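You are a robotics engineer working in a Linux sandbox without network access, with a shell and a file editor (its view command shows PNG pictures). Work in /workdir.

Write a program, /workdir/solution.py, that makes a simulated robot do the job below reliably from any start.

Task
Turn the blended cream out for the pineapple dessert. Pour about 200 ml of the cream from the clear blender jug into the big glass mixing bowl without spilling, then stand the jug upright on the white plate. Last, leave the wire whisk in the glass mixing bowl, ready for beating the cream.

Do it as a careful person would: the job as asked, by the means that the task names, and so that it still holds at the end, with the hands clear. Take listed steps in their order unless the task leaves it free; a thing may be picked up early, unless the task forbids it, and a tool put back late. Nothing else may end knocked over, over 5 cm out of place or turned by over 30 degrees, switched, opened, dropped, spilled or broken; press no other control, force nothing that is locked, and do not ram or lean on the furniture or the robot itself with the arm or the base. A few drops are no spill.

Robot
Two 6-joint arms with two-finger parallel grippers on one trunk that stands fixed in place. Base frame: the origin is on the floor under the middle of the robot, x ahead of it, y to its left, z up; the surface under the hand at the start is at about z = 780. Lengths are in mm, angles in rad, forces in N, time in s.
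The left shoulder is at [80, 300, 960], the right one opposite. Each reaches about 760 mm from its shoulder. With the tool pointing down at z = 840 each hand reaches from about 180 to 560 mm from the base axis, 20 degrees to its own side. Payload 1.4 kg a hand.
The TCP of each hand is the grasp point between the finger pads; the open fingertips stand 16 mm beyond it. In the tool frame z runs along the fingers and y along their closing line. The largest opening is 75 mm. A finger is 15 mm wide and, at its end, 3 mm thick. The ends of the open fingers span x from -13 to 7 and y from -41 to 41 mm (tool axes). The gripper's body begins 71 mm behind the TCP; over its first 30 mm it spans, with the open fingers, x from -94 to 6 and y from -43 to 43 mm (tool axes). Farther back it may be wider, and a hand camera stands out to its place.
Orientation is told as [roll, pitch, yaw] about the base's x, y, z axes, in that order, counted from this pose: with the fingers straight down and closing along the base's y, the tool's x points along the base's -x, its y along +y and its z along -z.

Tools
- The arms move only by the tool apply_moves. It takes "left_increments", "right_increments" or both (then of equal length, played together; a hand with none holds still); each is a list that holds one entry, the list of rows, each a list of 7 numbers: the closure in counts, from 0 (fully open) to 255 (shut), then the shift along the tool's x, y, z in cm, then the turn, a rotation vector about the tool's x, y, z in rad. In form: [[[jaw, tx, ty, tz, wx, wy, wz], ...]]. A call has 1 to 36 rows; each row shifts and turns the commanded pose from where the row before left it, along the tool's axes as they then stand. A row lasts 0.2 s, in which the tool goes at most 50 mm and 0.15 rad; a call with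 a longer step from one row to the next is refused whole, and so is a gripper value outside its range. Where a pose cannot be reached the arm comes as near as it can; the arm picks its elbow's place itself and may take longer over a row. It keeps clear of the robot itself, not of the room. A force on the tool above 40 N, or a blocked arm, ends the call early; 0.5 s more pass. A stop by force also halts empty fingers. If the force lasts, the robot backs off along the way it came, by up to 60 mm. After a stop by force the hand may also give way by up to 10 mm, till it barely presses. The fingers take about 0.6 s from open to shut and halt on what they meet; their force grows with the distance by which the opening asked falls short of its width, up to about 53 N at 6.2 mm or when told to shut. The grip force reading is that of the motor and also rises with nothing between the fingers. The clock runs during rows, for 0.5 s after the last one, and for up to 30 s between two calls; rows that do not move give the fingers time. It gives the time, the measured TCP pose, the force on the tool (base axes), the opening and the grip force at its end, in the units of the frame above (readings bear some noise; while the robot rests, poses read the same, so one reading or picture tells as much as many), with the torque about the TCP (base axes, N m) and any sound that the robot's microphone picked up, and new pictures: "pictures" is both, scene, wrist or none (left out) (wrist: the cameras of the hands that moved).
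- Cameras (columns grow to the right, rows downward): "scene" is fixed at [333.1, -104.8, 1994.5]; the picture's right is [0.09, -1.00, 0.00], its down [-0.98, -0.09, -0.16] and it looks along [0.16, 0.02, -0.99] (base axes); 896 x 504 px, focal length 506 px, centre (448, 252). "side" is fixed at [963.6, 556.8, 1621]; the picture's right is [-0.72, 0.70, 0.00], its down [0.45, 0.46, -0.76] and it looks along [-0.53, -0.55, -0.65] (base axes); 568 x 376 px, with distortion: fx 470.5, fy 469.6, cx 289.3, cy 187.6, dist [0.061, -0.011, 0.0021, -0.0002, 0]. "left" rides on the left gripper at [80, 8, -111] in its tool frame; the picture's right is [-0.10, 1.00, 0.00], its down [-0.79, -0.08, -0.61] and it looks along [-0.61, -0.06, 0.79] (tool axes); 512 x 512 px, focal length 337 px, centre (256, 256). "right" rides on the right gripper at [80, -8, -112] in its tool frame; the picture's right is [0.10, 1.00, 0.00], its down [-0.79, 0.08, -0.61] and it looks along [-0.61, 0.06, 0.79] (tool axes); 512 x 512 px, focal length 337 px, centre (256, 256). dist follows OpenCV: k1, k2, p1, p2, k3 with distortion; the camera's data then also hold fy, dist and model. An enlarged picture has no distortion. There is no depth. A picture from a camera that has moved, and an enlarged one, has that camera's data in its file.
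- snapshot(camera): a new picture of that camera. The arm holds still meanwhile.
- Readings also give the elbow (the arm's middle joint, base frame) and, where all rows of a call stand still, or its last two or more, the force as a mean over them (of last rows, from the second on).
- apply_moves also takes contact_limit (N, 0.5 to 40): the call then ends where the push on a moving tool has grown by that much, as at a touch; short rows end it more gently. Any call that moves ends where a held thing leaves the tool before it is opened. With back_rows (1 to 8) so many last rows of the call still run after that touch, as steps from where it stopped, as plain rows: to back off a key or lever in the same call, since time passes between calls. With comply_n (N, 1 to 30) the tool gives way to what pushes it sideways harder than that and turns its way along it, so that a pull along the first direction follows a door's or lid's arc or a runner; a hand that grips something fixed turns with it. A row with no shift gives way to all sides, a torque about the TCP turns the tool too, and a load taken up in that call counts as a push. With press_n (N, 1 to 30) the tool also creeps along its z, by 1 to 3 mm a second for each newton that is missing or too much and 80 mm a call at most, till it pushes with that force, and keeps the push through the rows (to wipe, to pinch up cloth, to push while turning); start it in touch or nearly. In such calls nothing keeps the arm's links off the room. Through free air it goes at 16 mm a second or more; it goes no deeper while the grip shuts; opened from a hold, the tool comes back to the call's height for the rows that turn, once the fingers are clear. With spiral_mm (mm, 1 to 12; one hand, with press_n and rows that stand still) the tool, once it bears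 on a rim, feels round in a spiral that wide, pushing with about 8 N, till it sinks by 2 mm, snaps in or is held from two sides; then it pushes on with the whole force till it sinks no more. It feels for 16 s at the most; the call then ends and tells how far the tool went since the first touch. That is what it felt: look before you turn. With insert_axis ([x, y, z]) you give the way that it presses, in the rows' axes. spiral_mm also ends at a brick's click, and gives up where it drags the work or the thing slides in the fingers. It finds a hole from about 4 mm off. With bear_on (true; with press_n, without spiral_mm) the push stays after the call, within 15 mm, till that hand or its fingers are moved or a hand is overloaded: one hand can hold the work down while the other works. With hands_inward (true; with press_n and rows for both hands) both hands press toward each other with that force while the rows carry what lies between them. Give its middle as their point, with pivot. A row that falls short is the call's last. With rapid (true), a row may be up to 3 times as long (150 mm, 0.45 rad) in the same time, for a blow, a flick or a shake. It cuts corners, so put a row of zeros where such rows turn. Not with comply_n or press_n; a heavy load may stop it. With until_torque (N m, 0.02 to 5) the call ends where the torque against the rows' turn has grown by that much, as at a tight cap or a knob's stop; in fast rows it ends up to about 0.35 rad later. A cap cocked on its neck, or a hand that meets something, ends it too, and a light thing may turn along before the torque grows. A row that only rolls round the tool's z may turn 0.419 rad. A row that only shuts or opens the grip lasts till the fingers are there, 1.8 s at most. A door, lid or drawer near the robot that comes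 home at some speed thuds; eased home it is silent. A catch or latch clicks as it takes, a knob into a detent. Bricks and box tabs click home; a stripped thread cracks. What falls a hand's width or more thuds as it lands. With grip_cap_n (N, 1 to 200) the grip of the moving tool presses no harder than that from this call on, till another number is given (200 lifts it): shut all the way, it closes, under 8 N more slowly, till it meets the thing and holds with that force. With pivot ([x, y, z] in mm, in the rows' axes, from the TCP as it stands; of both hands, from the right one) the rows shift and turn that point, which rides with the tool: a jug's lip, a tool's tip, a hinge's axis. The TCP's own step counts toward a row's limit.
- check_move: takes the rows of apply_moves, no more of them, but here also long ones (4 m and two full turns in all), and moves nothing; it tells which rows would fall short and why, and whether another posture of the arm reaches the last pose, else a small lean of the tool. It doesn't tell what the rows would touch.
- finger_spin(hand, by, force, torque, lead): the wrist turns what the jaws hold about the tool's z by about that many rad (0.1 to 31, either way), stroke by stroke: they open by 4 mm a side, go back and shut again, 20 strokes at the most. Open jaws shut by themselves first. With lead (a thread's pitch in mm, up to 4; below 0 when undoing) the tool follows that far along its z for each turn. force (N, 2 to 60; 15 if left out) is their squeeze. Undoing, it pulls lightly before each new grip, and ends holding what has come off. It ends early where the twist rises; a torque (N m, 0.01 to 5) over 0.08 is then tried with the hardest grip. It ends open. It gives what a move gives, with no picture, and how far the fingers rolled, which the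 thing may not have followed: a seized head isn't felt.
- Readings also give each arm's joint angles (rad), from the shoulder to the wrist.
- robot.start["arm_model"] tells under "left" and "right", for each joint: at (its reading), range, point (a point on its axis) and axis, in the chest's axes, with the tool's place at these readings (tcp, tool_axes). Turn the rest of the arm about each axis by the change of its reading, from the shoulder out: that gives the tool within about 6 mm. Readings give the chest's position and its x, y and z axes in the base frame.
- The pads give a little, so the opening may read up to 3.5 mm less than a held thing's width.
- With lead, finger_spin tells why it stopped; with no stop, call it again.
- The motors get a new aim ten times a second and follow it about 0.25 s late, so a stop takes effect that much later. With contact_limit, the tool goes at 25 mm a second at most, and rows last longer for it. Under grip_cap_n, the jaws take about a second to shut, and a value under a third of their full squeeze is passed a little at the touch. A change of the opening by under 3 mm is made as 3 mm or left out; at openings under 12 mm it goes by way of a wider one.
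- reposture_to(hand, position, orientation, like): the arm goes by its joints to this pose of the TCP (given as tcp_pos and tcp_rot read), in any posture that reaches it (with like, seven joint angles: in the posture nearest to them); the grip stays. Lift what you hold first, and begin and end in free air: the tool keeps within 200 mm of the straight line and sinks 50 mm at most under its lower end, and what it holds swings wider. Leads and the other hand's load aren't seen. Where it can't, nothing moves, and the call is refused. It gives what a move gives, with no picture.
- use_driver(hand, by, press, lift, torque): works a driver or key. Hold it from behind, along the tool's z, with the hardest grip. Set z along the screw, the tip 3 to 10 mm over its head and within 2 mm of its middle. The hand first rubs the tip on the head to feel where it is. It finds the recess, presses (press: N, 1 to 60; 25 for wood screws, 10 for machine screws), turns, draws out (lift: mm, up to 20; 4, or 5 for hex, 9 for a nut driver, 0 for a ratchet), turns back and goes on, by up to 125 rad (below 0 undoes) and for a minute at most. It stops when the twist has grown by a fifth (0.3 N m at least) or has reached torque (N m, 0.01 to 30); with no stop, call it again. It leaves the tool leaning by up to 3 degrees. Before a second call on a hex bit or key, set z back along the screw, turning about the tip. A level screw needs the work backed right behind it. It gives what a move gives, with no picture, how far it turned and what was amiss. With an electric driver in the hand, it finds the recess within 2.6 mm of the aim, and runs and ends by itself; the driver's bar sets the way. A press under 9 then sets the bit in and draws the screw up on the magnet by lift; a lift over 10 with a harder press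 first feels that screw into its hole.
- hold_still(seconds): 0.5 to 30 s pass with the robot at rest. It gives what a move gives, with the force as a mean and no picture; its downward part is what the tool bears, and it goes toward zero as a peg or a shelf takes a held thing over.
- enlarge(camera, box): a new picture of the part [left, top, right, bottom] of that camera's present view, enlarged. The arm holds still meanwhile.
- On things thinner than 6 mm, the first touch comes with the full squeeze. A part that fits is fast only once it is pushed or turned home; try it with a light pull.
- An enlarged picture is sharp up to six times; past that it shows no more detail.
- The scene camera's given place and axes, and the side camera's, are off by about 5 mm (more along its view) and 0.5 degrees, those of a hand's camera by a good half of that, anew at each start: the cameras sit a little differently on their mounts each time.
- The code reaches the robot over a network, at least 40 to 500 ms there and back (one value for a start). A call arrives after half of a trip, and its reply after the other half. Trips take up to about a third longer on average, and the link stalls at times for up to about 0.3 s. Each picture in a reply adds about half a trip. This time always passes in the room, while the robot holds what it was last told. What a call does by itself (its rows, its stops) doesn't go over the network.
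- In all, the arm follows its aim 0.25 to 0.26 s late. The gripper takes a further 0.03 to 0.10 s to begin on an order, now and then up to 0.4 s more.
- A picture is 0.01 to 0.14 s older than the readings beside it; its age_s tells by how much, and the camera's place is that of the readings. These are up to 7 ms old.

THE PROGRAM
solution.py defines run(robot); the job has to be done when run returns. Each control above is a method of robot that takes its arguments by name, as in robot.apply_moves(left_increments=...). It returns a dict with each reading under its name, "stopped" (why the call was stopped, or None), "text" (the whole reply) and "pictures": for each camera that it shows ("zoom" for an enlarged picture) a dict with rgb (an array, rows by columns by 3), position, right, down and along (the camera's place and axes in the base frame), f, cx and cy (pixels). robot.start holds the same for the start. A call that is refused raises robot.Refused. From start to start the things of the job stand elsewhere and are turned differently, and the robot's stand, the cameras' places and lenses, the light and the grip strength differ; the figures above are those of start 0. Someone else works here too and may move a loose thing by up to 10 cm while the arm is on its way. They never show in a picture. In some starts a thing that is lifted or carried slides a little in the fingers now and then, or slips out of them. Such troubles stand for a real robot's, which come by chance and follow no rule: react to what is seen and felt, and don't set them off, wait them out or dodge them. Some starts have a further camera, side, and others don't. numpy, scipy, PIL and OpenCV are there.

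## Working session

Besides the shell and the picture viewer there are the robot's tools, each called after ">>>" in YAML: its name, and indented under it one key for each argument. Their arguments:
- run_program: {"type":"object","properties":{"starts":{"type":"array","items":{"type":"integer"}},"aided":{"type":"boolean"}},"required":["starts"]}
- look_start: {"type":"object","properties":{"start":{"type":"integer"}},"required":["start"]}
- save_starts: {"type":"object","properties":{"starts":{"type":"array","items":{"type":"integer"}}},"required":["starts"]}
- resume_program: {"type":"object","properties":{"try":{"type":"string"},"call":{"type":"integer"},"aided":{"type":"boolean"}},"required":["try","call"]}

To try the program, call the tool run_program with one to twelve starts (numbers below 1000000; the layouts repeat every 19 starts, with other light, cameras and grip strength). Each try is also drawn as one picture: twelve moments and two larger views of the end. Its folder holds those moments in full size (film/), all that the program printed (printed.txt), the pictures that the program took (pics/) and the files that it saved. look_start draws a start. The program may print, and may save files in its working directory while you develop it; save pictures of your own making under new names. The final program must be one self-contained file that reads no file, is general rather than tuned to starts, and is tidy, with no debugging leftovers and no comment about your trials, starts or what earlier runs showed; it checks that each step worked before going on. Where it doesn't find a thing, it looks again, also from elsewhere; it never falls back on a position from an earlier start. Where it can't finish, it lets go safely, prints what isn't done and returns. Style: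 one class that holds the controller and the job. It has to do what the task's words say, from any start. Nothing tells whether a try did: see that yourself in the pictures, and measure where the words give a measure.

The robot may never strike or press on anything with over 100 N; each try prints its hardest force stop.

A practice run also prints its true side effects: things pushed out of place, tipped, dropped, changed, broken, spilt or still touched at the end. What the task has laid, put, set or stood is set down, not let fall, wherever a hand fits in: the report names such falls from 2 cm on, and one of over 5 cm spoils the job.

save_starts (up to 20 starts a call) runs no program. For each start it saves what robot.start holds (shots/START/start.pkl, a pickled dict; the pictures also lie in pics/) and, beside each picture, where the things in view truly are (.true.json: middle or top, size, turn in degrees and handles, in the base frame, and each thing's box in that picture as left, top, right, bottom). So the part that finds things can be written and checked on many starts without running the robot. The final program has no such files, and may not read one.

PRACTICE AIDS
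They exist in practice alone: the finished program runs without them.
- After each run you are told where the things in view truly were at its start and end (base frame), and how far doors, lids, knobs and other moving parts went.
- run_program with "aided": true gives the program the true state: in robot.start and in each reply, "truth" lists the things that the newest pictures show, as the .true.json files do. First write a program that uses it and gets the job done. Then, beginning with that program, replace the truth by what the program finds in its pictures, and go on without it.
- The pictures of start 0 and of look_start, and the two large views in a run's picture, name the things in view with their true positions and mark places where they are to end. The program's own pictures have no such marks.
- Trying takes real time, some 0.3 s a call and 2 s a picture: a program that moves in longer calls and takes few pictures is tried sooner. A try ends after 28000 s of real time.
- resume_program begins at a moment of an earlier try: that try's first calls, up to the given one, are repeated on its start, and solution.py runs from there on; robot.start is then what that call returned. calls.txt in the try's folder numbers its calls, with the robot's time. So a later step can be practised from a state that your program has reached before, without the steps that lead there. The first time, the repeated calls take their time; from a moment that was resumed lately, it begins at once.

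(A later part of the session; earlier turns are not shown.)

View /tmp/a.png

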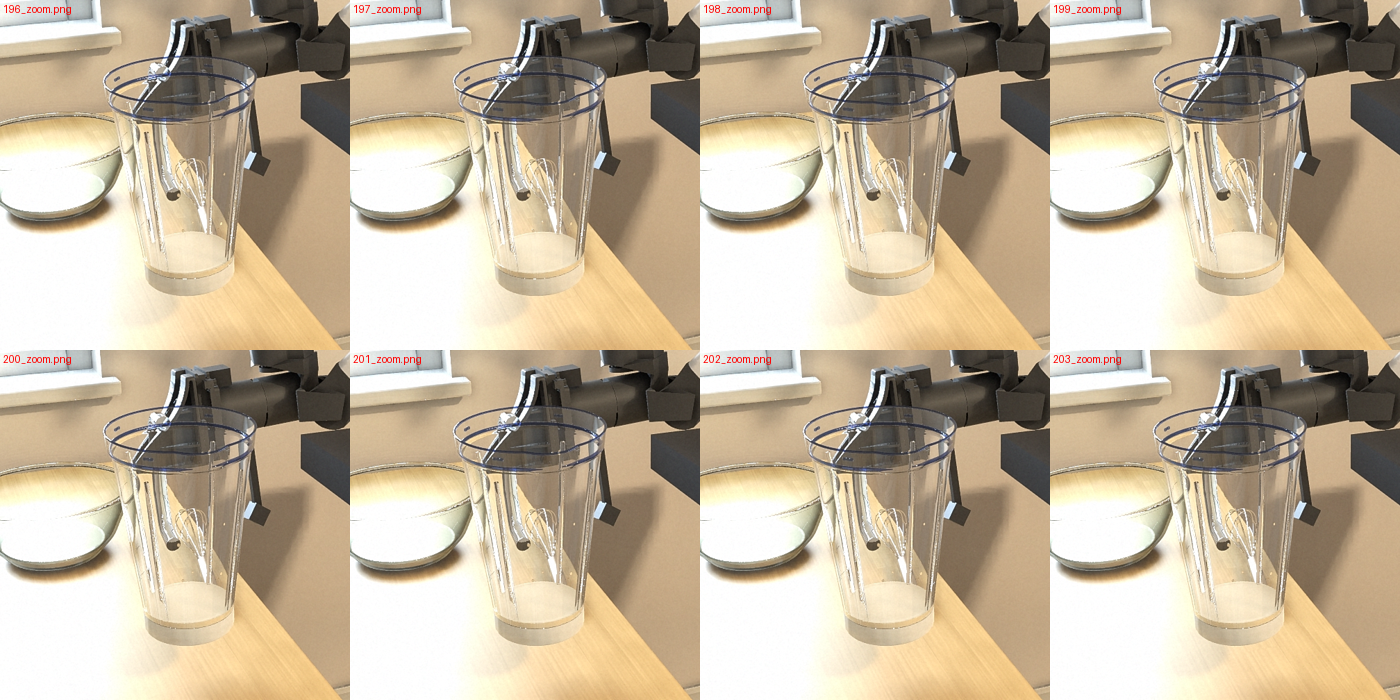

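```bash
cd /workdir/dev; ls; wc sol.py job.py; cat fin.sh mk.sh; cat sol.py
```

```text
base.py
base2.py
base3.py
cal.py
cams.pkl
cams.py
dbg.py
dv.sh
e1.py
e10.py
e11.py
e12.py
e13.py
e14.py
e15.py
e16.py
e17.py
e18.py
e19.py
e2.py
e20.py
e3.py
e4.py
e5.py
e6.py
e7.py
e8.py
e9.py
ed.py
expo.py
f1.py
f2.py
f3.py
f4.py
f4h.py
fin.sh
geo.py
job.py
job_029.py
job_030.py
job_033.py
job_034.py
job_036.py
job_037.py
job_040.py
kin.py
last.sh
lg.sh
lp.py
mk.sh
mock.py
mp.py
mr.py
near.pkl
ov.py
plan1.py
plan2.py
plan3.py
plan4.py
plan5.py
pours.py
pv.py
see.py
sights.pkl
sol.py
sol_029.py
sol_030.py
sol_033.py
sol_034.py
sol_036.py
sol_037.py
sol_040.py
stub.py
t1.py
t10.py
t11.py
t12.py
t13.py
t14.py
t15.py
t16.py
t17.py
t18.py
t19.py
t2.py
t20.py
t21.py
t22.py
t23.py
t24.py
t25.py
t26.py
t27.py
t28.py
t29.py
t3.py
t30.py
t31.py
t32.py
t33.py
t34.py
t4.py
t5.py
t6.py
t7.py
t8.py
t9.py
u2.py
util.py
v.py
v1
wb.py
whiskfits.pkl
  468  3272 22452 sol.py
  870  5298 46235 job.py
 1338  8570 68687 total
#!/bin/bash
cd /workdir/dev; (cat sol.py job.py; printf '\n\ndef run(robot):\n    CreamJob(robot).run()\n') > ../solution.py; python -c "import ast;ast.parse(open('/workdir/solution.py').read())"; awk 'length>120{print FILENAME": "FNR}' ../solution.py
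#!/bin/bash
cd /workdir/dev; cat sol.py job.py dbg.py "$@" > ../solution.py; python -c "import ast;ast.parse(open('/workdir/solution.py').read())"
"""Pour 200 ml of cream from the blender jug into the glass bowl, stand the jug on the plate
and leave the whisk in the bowl.

Things are found by laying their outlines over the camera pictures. The arms are steered in joint
space, with the sag of their soft joints under the jug's weight added to every command.
Lengths are in mm, angles in rad, forces in N, volumes in ml.
"""
from contextlib import suppress
from functools import partial
from itertools import product
from types import SimpleNamespace

import cv2
import numpy as np
from scipy.ndimage import maximum_filter1d, uniform_filter1d
from scipy.spatial.transform import Rotation

TABLE = 780.0
PORTION = 200.0
UP = np.array([0.0, 0.0, 1.0])

# ---------------------------------------------------------------- arms

SIDES = {"left": 1, "right": -1}
POINTING_DOWN = np.diag([-1.0, 1.0, -1.0])
LOWER = np.array([-2.583, -1.536, 0.36, -1.536, -1.536, -2.059])
UPPER = np.array([2.583, 2.059, 3.054, 1.536, 1.536, 2.059])
UPPER_ARM, FOREARM, ELBOW_BEND, WRIST, HAND_Z, HAND_X = 264.0, 252.2, 0.2402, 74.0, 166.3, 44.0
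STIFFNESS = np.array([80.0, 80.0, 80.0, 10.0, 10.0, 10.0])  # N m per rad
MAX_SAG = 70.0  # a call that ends with the tool much farther from its command counts as blocked
MAX_SLACK = 0.14
PARKED = np.array([0.0, -0.35, 1.45, 1.45, 0.0, 0.0])
RAISED = np.array([0.0, -0.4, 1.5, 0.5, 0.0, 0.0])
OPEN, AJAR, NARROW, SHUT = 0, 120, 153, 255


def turn(vector):
    return Rotation.from_rotvec(vector).as_matrix()


def turn_vector(R):
    return Rotation.from_matrix(R).as_rotvec()


def heading(yaw, tilt=0.0):
    """Axes turned about the vertical by yaw, with their x then dipped by tilt."""
    return turn(np.multiply.outer(yaw, UP)) @ turn(np.multiply.outer(tilt, [0.0, 1.0, 0.0]))


def yaw_of(R):
    return np.arctan2(-R[0, 1], R[1, 1])


def tilt_of(R):
    return np.arctan2(-R[2, 0], R[2, 2])


def wrap(angle):
    return (angle + np.pi) % (2 * np.pi) - np.pi


def ease(n):
    t = np.arange(1, n + 1) / n
    return t * t * (3 - 2 * t)


def forward(side, q):
    """Joint angles (..., 6) -> TCP, tool axes, a point on each joint and each joint's axis."""
    q1, q2, q3, q4, q5, q6 = np.moveaxis(np.asarray(q, float)[..., None], -2, 0)
    out = np.concatenate([np.cos(q1), np.sin(q1), 0 * q1], -1)
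    across = np.cross(UP, out)

    def link(angle):
        return np.sin(angle) * out + np.cos(angle) * UP

    base = np.array([60.0, 300.0 * side, 960.0]) + 0 * out
    shoulder = base + 20 * out
    elbow = shoulder + UPPER_ARM * link(q2)
    wrist = elbow + FOREARM * link(q2 + q3 - ELBOW_BEND)
    pitch = q2 + q3 + q4
    hand = wrist + WRIST * link(pitch)
    under = link(pitch + np.pi / 2)
    z = link(pitch) * np.cos(q5) + across * np.sin(q5)
    x = under * np.cos(q6) + np.cross(z, under) * np.sin(q6)
    return (hand + HAND_Z * z + HAND_X * x, np.stack([x, np.cross(z, x), z], -1),
            np.stack([base, shoulder, elbow, wrist, hand, hand], -2),
            np.stack([UP + 0 * out, across, across, across, -under, z], -2))


def inverse(side, p, R):
    """TCP and tool axes -> joint angles and how far they are from a limit or from full stretch."""
    x, z = R[..., :, 0], R[..., :, 2]
    hand = p - HAND_Z * z - HAND_X * x - [60.0, 300.0 * side, 960.0]
    q1 = np.arctan2(hand[..., 1], hand[..., 0])
    out = np.stack([np.cos(q1), np.sin(q1), 0 * q1], -1)
    q5 = np.arcsin(np.clip((z * np.cross(UP, out)).sum(-1), -1, 1))
    pitch = wrap(np.arctan2((z * out).sum(-1), z[..., 2]) - np.pi / 2) + np.pi / 2
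    under = np.cos(pitch)[..., None] * out - np.sin(pitch)[..., None] * UP
    q6 = np.arctan2((np.cross(under, x) * z).sum(-1), (under * x).sum(-1))
    reach = np.hypot(hand[..., 0], hand[..., 1]) - 20 - WRIST * np.sin(pitch)
    height = hand[..., 2] - WRIST * np.cos(pitch)
    span = np.hypot(reach, height)
    cosine = (span ** 2 - UPPER_ARM ** 2 - FOREARM ** 2) / (2 * UPPER_ARM * FOREARM)
    bend = np.arccos(np.clip(cosine, -1, 0.98))
    q2 = np.arctan2(reach, height) - np.arctan2(FOREARM * np.sin(bend), UPPER_ARM + FOREARM * np.cos(bend))
    q3 = bend + ELBOW_BEND
    q = np.stack([q1, q2, q3, pitch - q2 - q3, q5, q6], -1)
    return q, np.minimum(np.minimum(q - LOWER, UPPER - q).min(-1), (UPPER_ARM + FOREARM + 7 - span) / 120)


def counter_sag(side, q, weight, centre):
    """Joint angles to command so that the arm stands at q with a weight at centre (tool axes)."""
    p, R, points, axes = forward(side, q)
    lever = ((p + R @ centre)[..., None, :] - points) / 1000
    return q + np.cross(axes, lever)[..., 2] * np.asarray(weight)[..., None] / STIFFNESS


def hand_balls(side):
    """Balls (x, y, z, radius in tool axes) that enclose a hand and its camera."""
    pairs = [(-3, 22, 8, 9), (-10, 25, -12, 16), (-20, 29, -38, 22), (-22, 34, -58, 22), (-66, 34, -58, 22),
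             (-20, 30, -85, 28), (-68, 30, -85, 28)]
    return np.array([(x, s * y, z, r) for x, y, z, r in pairs for s in (1, -1)]
                    + [(-44, 0, -125, 36), (-44, 0, -166, 45), (-95, 0, -166, 35), (80, 8 * side, -114, 15),
                       (40, 0, -120, 14)], float)


def place(points, origin, R):
    return origin[..., None, :] + points[:, :3] @ np.swapaxes(R, -1, -2)


def gaps(centres, radii, posts):
    """Sideways and upward gaps between balls and upright cylinders (x, y, radius, top)."""
    aside = np.hypot(centres[..., None, 0] - posts[:, 0], centres[..., None, 1] - posts[:, 1]) - posts[:, 2]
    return aside - radii[:, None], centres[..., None, 2] - posts[:, 3] - radii[:, None]


def arm_balls(side, q, carried=np.zeros((0, 4))):
    """Centres and radii of balls that enclose an arm, its hand and what that carries."""
    p, R, points, _ = forward(side, q)
    balls = np.vstack([hand_balls(side), carried])
    t = np.linspace(0.25, 1, 4)[:, None]
    links = [points[..., k, None, :] * (1 - t) + points[..., k + 1, None, :] * t for k in (1, 2)]
    return np.concatenate([place(balls, p, R)] + links, -2), np.r_[balls[:, 3], np.full(8, 42.0)]


def clearance(side, q, posts, carried=np.zeros((0, 4))):
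    """Least gap between the cylinders and the arm with the balls that it carries."""
    return np.maximum(*gaps(*arm_balls(side, q, carried), posts)).min((-1, -2))


# ---------------------------------------------------------------- pictures

BLUE, EDGE, PALE, WIRE = range(4)  # a blue line, any edge, an edge from warm to pale, a thin line
DIRECTIONS = 12


def project(picture, points):
    """Column, row and pixels per mm of points in a picture."""
    d = points - picture["position"]
    z = np.maximum(d @ picture["along"], 1.0)
    x, y = d @ picture["right"] / z, d @ picture["down"] / z
    if picture.get("dist") is not None:
        k1, k2, p1, p2, k3 = picture["dist"]
        r2 = np.minimum(x * x + y * y, 1.5)
        gain = 1 + r2 * (k1 + r2 * (k2 + r2 * k3))
        x, y = (x * gain + 2 * p1 * x * y + p2 * (r2 + 2 * x * x), y * gain + p1 * (r2 + 2 * y * y) + 2 * p2 * x * y)
    f = picture["f"]
    return picture["cx"] + f * x - 0.5, picture["cy"] + picture.get("fy", f) * y - 0.5, f / z


def in_sight(picture, points, centres, radii):
    """Which of the points lie within a picture and behind none of the balls."""
    u, v, scale = project(picture, points)
    ball_u, ball_v, ball_scale = (a[..., None, :] for a in project(picture, centres))
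    covered = np.hypot(u[..., None] - ball_u, v[..., None] - ball_v) < radii * ball_scale
    rows, columns = picture["rgb"].shape[:2]
    return (u > 0) & (u < columns) & (v > 0) & (v < rows) & ~(covered & (ball_scale > scale[..., None])).any(-1)


def blur(image, width):
    return cv2.GaussianBlur(image, (0, 0), float(width))


def slopes(image):
    return cv2.Sobel(image, -1, 1, 0, scale=1 / 8), cv2.Sobel(image, -1, 0, 1, scale=1 / 8)


def curvatures(image):
    dx, dy = slopes(image)
    return np.stack([*slopes(dx), slopes(dy)[1]], -1)


def line_maps(picture, near, outline):
    """How much each pixel looks like a piece of the outline, in percent.

    The indices are coarse to fine, kind of line, its direction, row and column."""
    scale = min(float(project(picture, near)[2]), 2.5)
    light = np.log(picture["rgb"].astype(np.float32) + 15)
    tint = light[..., 2] - light[..., 0]
    thickness = max(0.7, 1.1 * scale)
    grey, hue = slopes(blur(light.mean(-1), 0.7)), slopes(blur(tint, 1.0))
    blue, thin = curvatures(blur(tint, thickness)), curvatures(blur(light.mean(-1), 0.7 * thickness))
    steep = np.hypot(*slopes(blur(light.mean(-1), 1.5 * thickness)))
    maps = np.zeros((3, 4, DIRECTIONS, tint.shape[0] + 2, tint.shape[1] + 2), np.int8)
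    for k in range(DIRECTIONS):
        c, s = float(np.cos(np.pi * k / DIRECTIONS)), float(np.sin(np.pi * k / DIRECTIONS))
        across, along = (np.array(w, np.float32) for w in ([c * c, 2 * c * s, s * s], [s * s, -2 * c * s, c * c]))
        warming = c * hue[0] + s * hue[1]
        for kind in np.unique(outline[:, 8]).astype(int):
            if kind == BLUE:
                ridge = np.maximum(-(blue @ across) - np.abs(blue @ along), 0) * (thickness ** 2 + 1)
                sign = ridge / (ridge + 0.04)
            elif kind == EDGE:
                edge = np.maximum(np.hypot(c * grey[0] + s * grey[1], 2 * warming)
                                  - 2 * np.hypot(c * grey[1] - s * grey[0], 2 * (c * hue[1] - s * hue[0])), 0)
                sign = edge / (edge + 0.03)
            elif kind == PALE:
                sign = np.tanh(warming / 0.04)
            else:
                wire = np.maximum((np.abs(thin @ across) - 2 * np.abs(thin @ along)) * (thickness + 0.5)
                                  - 1.3 * steep, 0)
                sign = wire / (wire + 0.02)
            clutter = 0.7 * cv2.blur(cv2.blur(sign, (21, 21)), (21, 21))
            for level, width in enumerate((max(2.0, 3.0 * scale), max(1.2, 1.3 * scale), 0.6)):
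                maps[level, kind, k, 1:-1, 1:-1] = np.rint(100 * (blur(sign, width) - clutter)).clip(-127, 127)
    return maps


def stroke(points, kind, weight, aside=0.0):
    """Outline rows for a polyline; aside shifts it sideways in the picture, as the flank of a tube."""
    n = len(points) - 1
    aside = np.broadcast_to(aside, n + 1)
    return np.c_[points[:-1], points[1:], aside[:-1], aside[1:], np.full(n, kind), np.full(n, weight / n)]


def flanks(points, radius, weight):
    return np.vstack([stroke(points, EDGE, weight / 2, s * np.asarray(radius)) for s in (1, -1)])


def circle(radius, height, n=48):
    a = np.linspace(0, 2 * np.pi, n + 1)
    radius = radius / np.cos(np.pi / n)
    return np.c_[radius * np.cos(a), radius * np.sin(a), height + 0 * a]


def divide(corners, n):
    corners = np.array(corners, float)
    way = np.r_[0, np.cumsum(np.linalg.norm(np.diff(corners, axis=0), axis=1))]
    return np.stack([np.interp(np.linspace(0, way[-1], n + 1), way, c) for c in corners.T], 1)


def trace(picture, outline, origins, axes):
    """Column, row and normal direction of each piece of an outline, for many poses."""
    u0, v0, scale = project(picture, place(outline, origins, axes))
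    u1, v1, _ = project(picture, place(outline[:, 3:], origins, axes))
    du, dv = u1 - u0, v1 - v0
    scale = scale / (np.hypot(du, dv) + 1e-6)
    aside, flare = scale * (outline[:, 6] + outline[:, 7]) / 2, scale * (outline[:, 7] - outline[:, 6])
    return (u0 + u1) / 2 - dv * aside, (v0 + v1) / 2 + du * aside, np.arctan2(dv * flare - du, dv + du * flare)


def match(picture, maps, outline, origins, axes):
    """How well the outline lies on the picture in each of the poses."""
    u, v, normal = trace(picture, outline, origins, axes)
    k = np.rint(normal * (DIRECTIONS / np.pi)).astype(int)
    kind = outline[:, 8].astype(int)
    row, column = (np.clip(a + 1.5, 0, n - 1).astype(int) for a, n in zip((v, u), maps.shape[2:]))
    found = maps[kind, k % DIRECTIONS, row, column]
    return np.where((kind == PALE) & (k % (2 * DIRECTIONS) >= DIRECTIONS), -found, found) @ outline[:, 9] / 100


def fit(picture, outline, origin, R, spread, rng, tries=6000, keep=3, pivot=None):
    """The pose near the given one in which the outline matches best.

    spread holds the doubt in x, y, z and in the turns about them; a wide one is searched evenly.
    The turns go round the outline's middle, but those about x and y round pivot if one is given."""
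    maps, spread = picture["maps"], np.array(spread, float)
    middle = origin + R @ np.average(outline[:, :3], 0, np.abs(outline[:, 9]))
    pivot = middle if pivot is None else pivot
    wide = spread > [45, 45, 45, 1.5, 1.5, 1.5]

    def poses(x):
        x = x * spread
        tilts = turn(x[:, 3:] * [1, 1, 0])
        turns = tilts @ turn(x[:, 3:] * UP)
        return pivot + x[:, :3] + tilts @ (middle - pivot) + turns @ (origin - middle), turns @ R

    def value(x, level):
        return match(picture, maps[level], outline, *poses(x)) - 0.002 * (x * x) @ ~wide

    seeds = np.where(wide, rng.uniform(-1, 1, (tries, 6)), rng.normal(size=(tries, 6)))
    promise = np.concatenate([value(x, 0) for x in np.array_split(seeds, tries // 500)])
    tipping = 10 / (83 + np.linalg.norm(middle - pivot))
    step = np.minimum(1, np.array([10, 10, 10, tipping, tipping, 0.12]) / spread)
    results = []
    for _ in range(keep):
        x, cover = seeds[promise.argmax()], np.diag(step ** 2)
        promise[np.linalg.norm((seeds - x) / step, axis=1) < 3] = -np.inf
        for level in [0] * 6 + [1] * 7 + [2] * 7:
            trials = x + rng.normal(size=(200, 6)) @ np.linalg.cholesky(cover + 1e-10 * np.eye(6)).T
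            best = trials[np.argsort(-value(trials, level))[:18]]
            cover = 0.35 * cover + 0.78 * (best - x).T @ (best - x) / len(best)
            x = best.mean(0)
        results.append((value(x[None], 2)[0], x))
    score, x = max(results, key=lambda result: result[0])
    origins, axes = poses(x[None])
    return SimpleNamespace(origin=origins[0], R=axes[0], score=score, picture=picture)


def best_of(finds):
    return max(filter(None, finds), key=lambda find: find.score, default=None)


# ---------------------------------------------------------------- the things, each in its own axes

# Jug: origin under its middle, x toward the spout. Whisk: origin at its middle, x toward the wires.
HANDLE = [(-72, 0, 203), (-101, 0, 201), (-108.5, 0, 196), (-113, 0, 187), (-110, 0, 111), (-93.5, 0, 75),
          (-60, 0, 68.5)]
LIP = np.array([83.0, 0.0, 220.0])
JUG_CENTRE = np.array([-8.0, 0.0, 85.0])
JUG_WEIGHT = 5.8
JUG_FLOOR, JUG_BORE, JUG_TAPER, SPOUT_ROOT = 18.0, 46.0, 0.113, 188.0
JUG_BALLS = np.vstack([np.c_[circle(r - 8, h, 12)[1:], np.full(12, 8.0)]
                       for r, h in ((47, 8), (54, 60), (61, 115), (67, 170), (74, 213))]
                      + [np.c_[divide(HANDLE, 7), np.full(8, 9.0)], [(76, 0, 213, 8)]])
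BOWL_RADIUS, BOWL_HEIGHT = 116.0, 101.0
PLATE_FLOOR = 7.0
WHISK_HEIGHT, WHISK_SLOPE = 19.7, -0.073
WHISK_BALLS = np.array([(-130, 0, 0, 14), (-95, 0, 0, 14), (-60, 0, 0, 14), (-25, 0, 0, 14), (10, 0, 0, 14),
                        (45, 0, 0, 20), (82, 0, 0, 28), (117, 0, 0, 28)], float)


def jug_outline(band, brim, handle):
    """The blue band under the rim, the rim and the handle count by these weights."""
    rim = circle(73.8 + 9 * np.exp(-(wrap(np.linspace(0, 2 * np.pi, 65)) / 0.22) ** 2), 220, 64)
    return np.vstack([stroke(circle(69.8, 202.5), BLUE, band), stroke(rim, BLUE, brim), stroke(rim, EDGE, 0.1),
                      stroke(circle(47, 17.5, 32), EDGE, 0.08), stroke(circle(46.5, -3.5, 32), EDGE, 0.08),
                      flanks(divide(HANDLE, 24), 8.1, handle),
                      flanks(divide([(0, 0, 21), (0, 0, 195)], 10), np.linspace(50, 69.5, 11), 0.07)])


def bowl_outline():
    axis = divide([(0, 0, 10), (0, 0, 90)], 12)
    rings = ((115.3, 99, 64, 0.15), (47.5, 3, 32, 0.12), (65, 6, 32, 0.15))
    return np.vstack([stroke(circle(r, h, n), EDGE, weight) for r, h, n, weight in rings]
                     + [flanks(circle(117, 100, 64), 2.4, 0.43),
                        flanks(axis, np.interp(axis[:, 2], [10, 37, 63, 90], [68.5, 92.6, 105.2, 112.3]), 0.15)])


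def plate_outline():
    return np.vstack([stroke(circle(99.9, 19, 64), kind, 0.5) for kind in (EDGE, PALE)])


def steel_outline(weight):
    """The whisk's handle: pale steel whose flanks mirror the table."""
    axis = divide([(-131, 0, 0), (-24, 0, 0)], 14)
    return np.vstack([flanks(axis, 10, 0.43 * weight), stroke(axis, PALE, 0.28 * weight, 8),
                      stroke(axis[::-1], PALE, 0.28 * weight, 8)])


def whisk_outline():
    x = np.array([-14, 15, 40, 60, 78, 92, 104, 115, 124, 131, 137])
    r = np.array([4.5, 9.5, 15.7, 21, 24.7, 26, 25.2, 22.3, 18, 12, 3])
    wires = [stroke(np.c_[x, r * np.cos(a), r * np.sin(a)], WIRE, 0.15) for a in np.arange(10) * np.pi / 5]
    ends = [stroke(circle(9, end, 8)[:, [2, 0, 1]], EDGE, 0.03) for end in (-133, -21)]
    bare = [flanks(divide([(a, 0, 0), (b, 0, 0)], 4), aside, -0.08) for a, b, aside in
            ((-200, -155, 10), (-200, -155, 20), (-110, -10, 26), (160, 205, 10), (160, 205, 24))]
    return np.vstack(wires + ends + bare + [steel_outline(0.3)])


def handle_outline():
    """What a hand's camera sees of the whisk from close by."""
    return np.vstack([steel_outline(0.7), stroke(divide([(-136, 7, 0), (-136, -7, 0)], 4), PALE, 0.15),
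                      stroke(circle(9.5, -25, 12)[3:10, ::-1] * [1, 1, -1], EDGE, 0.06),
                      flanks(divide([(-16, 0, 0), (25, 0, 0)], 5), np.linspace(4.5, 12, 6), 0.1),
                      flanks(divide([(-175, 0, 0), (-145, 0, 0)], 4), 9, -0.1)])


# middle, size: what an enlarged picture has to show; sure: the least match that counts as seen;
# rise: the doubt in height; spin: the doubt in yaw; region: x, y and how far round that to search.
THINGS = {
    "jug": SimpleNamespace(outline=jug_outline(0.35, 0.17, 0.19), middle=[-10, 0, 115], size=170, sure=0.25,
                           rise=6, spin=np.pi, region=(620, 20, 220, 280)),
    "bowl": SimpleNamespace(outline=bowl_outline(), middle=[0, 0, 55], size=150, sure=0.16,
                            rise=4, spin=0.001, region=(590, -260, 200, 280)),
    "plate": SimpleNamespace(outline=plate_outline(), middle=[0, 0, 15], size=135, sure=0.33,
                             rise=6, spin=0.001, region=(540, 280, 210, 260)),
    "whisk": SimpleNamespace(outline=whisk_outline(), middle=[0, 0, 0], size=190, sure=0.23,
                             rise=1, spin=np.pi, region=(460, -20, 150, 260)),
    "near jug": SimpleNamespace(outline=jug_outline(0.3, 0.3, 0.4), middle=[-10, 0, 115], sure=0.18),
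    "near whisk": SimpleNamespace(outline=handle_outline(), middle=[-80, 0, 0], sure=0.29),
}


def jug_radius(level):
    return JUG_BORE + JUG_TAPER * (level - JUG_FLOOR)


def jug_volume(level):
    return np.pi / (3000 * JUG_TAPER) * (jug_radius(level) ** 3 - JUG_BORE ** 3)


def cream_heights(up, level, share, angle):
    """How far along the jug's axis a level surface lies, at a share of the bore and an angle round it."""
    slope = share * (up[0] * np.cos(angle) + up[1] * np.sin(angle))
    return (level - jug_radius(0) * slope) / (up[2] + JUG_TAPER * slope)


def cream_volume(up, level):
    """Volume under a surface at this level above the jug's origin; up is the vertical in the jug's axes."""
    heights = cream_heights(up, level, np.sqrt((np.arange(40)[:, None] + 0.5) / 40), np.arange(72) * np.pi / 36)
    return jug_volume(np.maximum(heights, JUG_FLOOR)).mean()


def cream_outline(up, level):
    angles = np.linspace(-np.pi, np.pi, 241)
    heights = cream_heights(up, level, 1.0, angles)
    shore = np.c_[jug_radius(heights) * np.cos(angles), jug_radius(heights) * np.sin(angles), heights]
    shore = shore[heights > JUG_FLOOR]
    return stroke(divide(np.vstack([shore, shore[:1]]), 120), EDGE, 1.0)


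def lip_of(pose):
    """Where the lip is for a pose (x, y, z, yaw, tilt) of the jug."""
    return pose[:3] + heading(*pose[3:]) @ LIP


def volume_kept(tilt):
    """How much cream stays behind the spout at this tilt."""
    up = heading(0.0, tilt)[2]
    return cream_volume(up, up @ [jug_radius(SPOUT_ROOT), 0, SPOUT_ROOT])


def tilt_to_keep(volume):
    tilts = np.radians(np.arange(83, 50, -0.5))
    return np.interp(volume, [volume_kept(tilt) for tilt in tilts], tilts)


def grip_on_jug(way, point, width, snug, slant, pitch, heights, around=0.0, liking=1.0):
    """A grip, in the jug's axes, for fingers that come along its wall and close across it.

    The fingers' opening reads width on it, and no more than snug once they are far enough past it.
    The approach lists how far before and above the grip the hand halts on its way there."""
    R = heading(0.0, -slant) @ heading(way * np.pi / 2, pitch - np.pi / 2) @ POINTING_DOWN
    return SimpleNamespace(thing="jug", point=heading(around) @ (point + 8 * R[:, 2]), axes=heading(around) @ R,
                           approach=(*zip((81, 81, 58, 38), heights), (18, 2), (0, 0)),
                           width=width, snug=snug, liking=liking)


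def grip_on_whisk(flip, lean, roll):
    """A grip from above on the whisk's handle, with the fingertips just on the table."""
    R = turn([roll, 0, 0]) @ heading(0.0, lean - WHISK_SLOPE) @ heading(flip) @ POINTING_DOWN
    return SimpleNamespace(thing="whisk", point=np.array([-97.0, 0, 0]) - (2 + 6 * abs(lean)) * R[:, 2], axes=R,
                           approach=((110, 30), (100, 0), (50, 0), (22, 0), (0, 0)),
                           liking=1 - 0.5 * abs(lean) - abs(roll))


WHISK_GRIPS = [grip_on_whisk(flip, lean, roll) for roll in (0.0, 0.25, -0.25)
               for flip, leans in ((0.0, (0, 0.3, -0.3, -0.55)), (np.pi, (0, 0.3, -0.3, 0.55))) for lean in leans]
# One finger goes through the jug's handle; where that is out of reach, the jug is first moved by its rim.
HANDLE_GRIPS = [grip_on_jug(way, (-111, 0, 141), 15.5, 15.65, 0.0, 0.09, (197, 57, 31, 14)) for way in (1, -1)]
STEEP_GRIPS = [grip_on_jug(way, (-111, 0, 141), 15.5, 15.65, 0.0, 0.15, (185, 71, 49, 22), liking=0.4) for way in (1, -1)]
RIM_GRIPS = [grip_on_jug(way, (-71, 0, 212), 8.0, np.inf, JUG_TAPER, 0.5, (45, 45, 24, 10), np.radians(around))
             for way in (1, -1) for around in (*range(45, 155, 15), *range(-45, -155, -15))]
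HOVER = 30.0
CRUISE = 45.0
INSET = 16.0
REST_TILT = 1.0  # at this tilt the jug's lip is over the bowl and no cream runs yet
```

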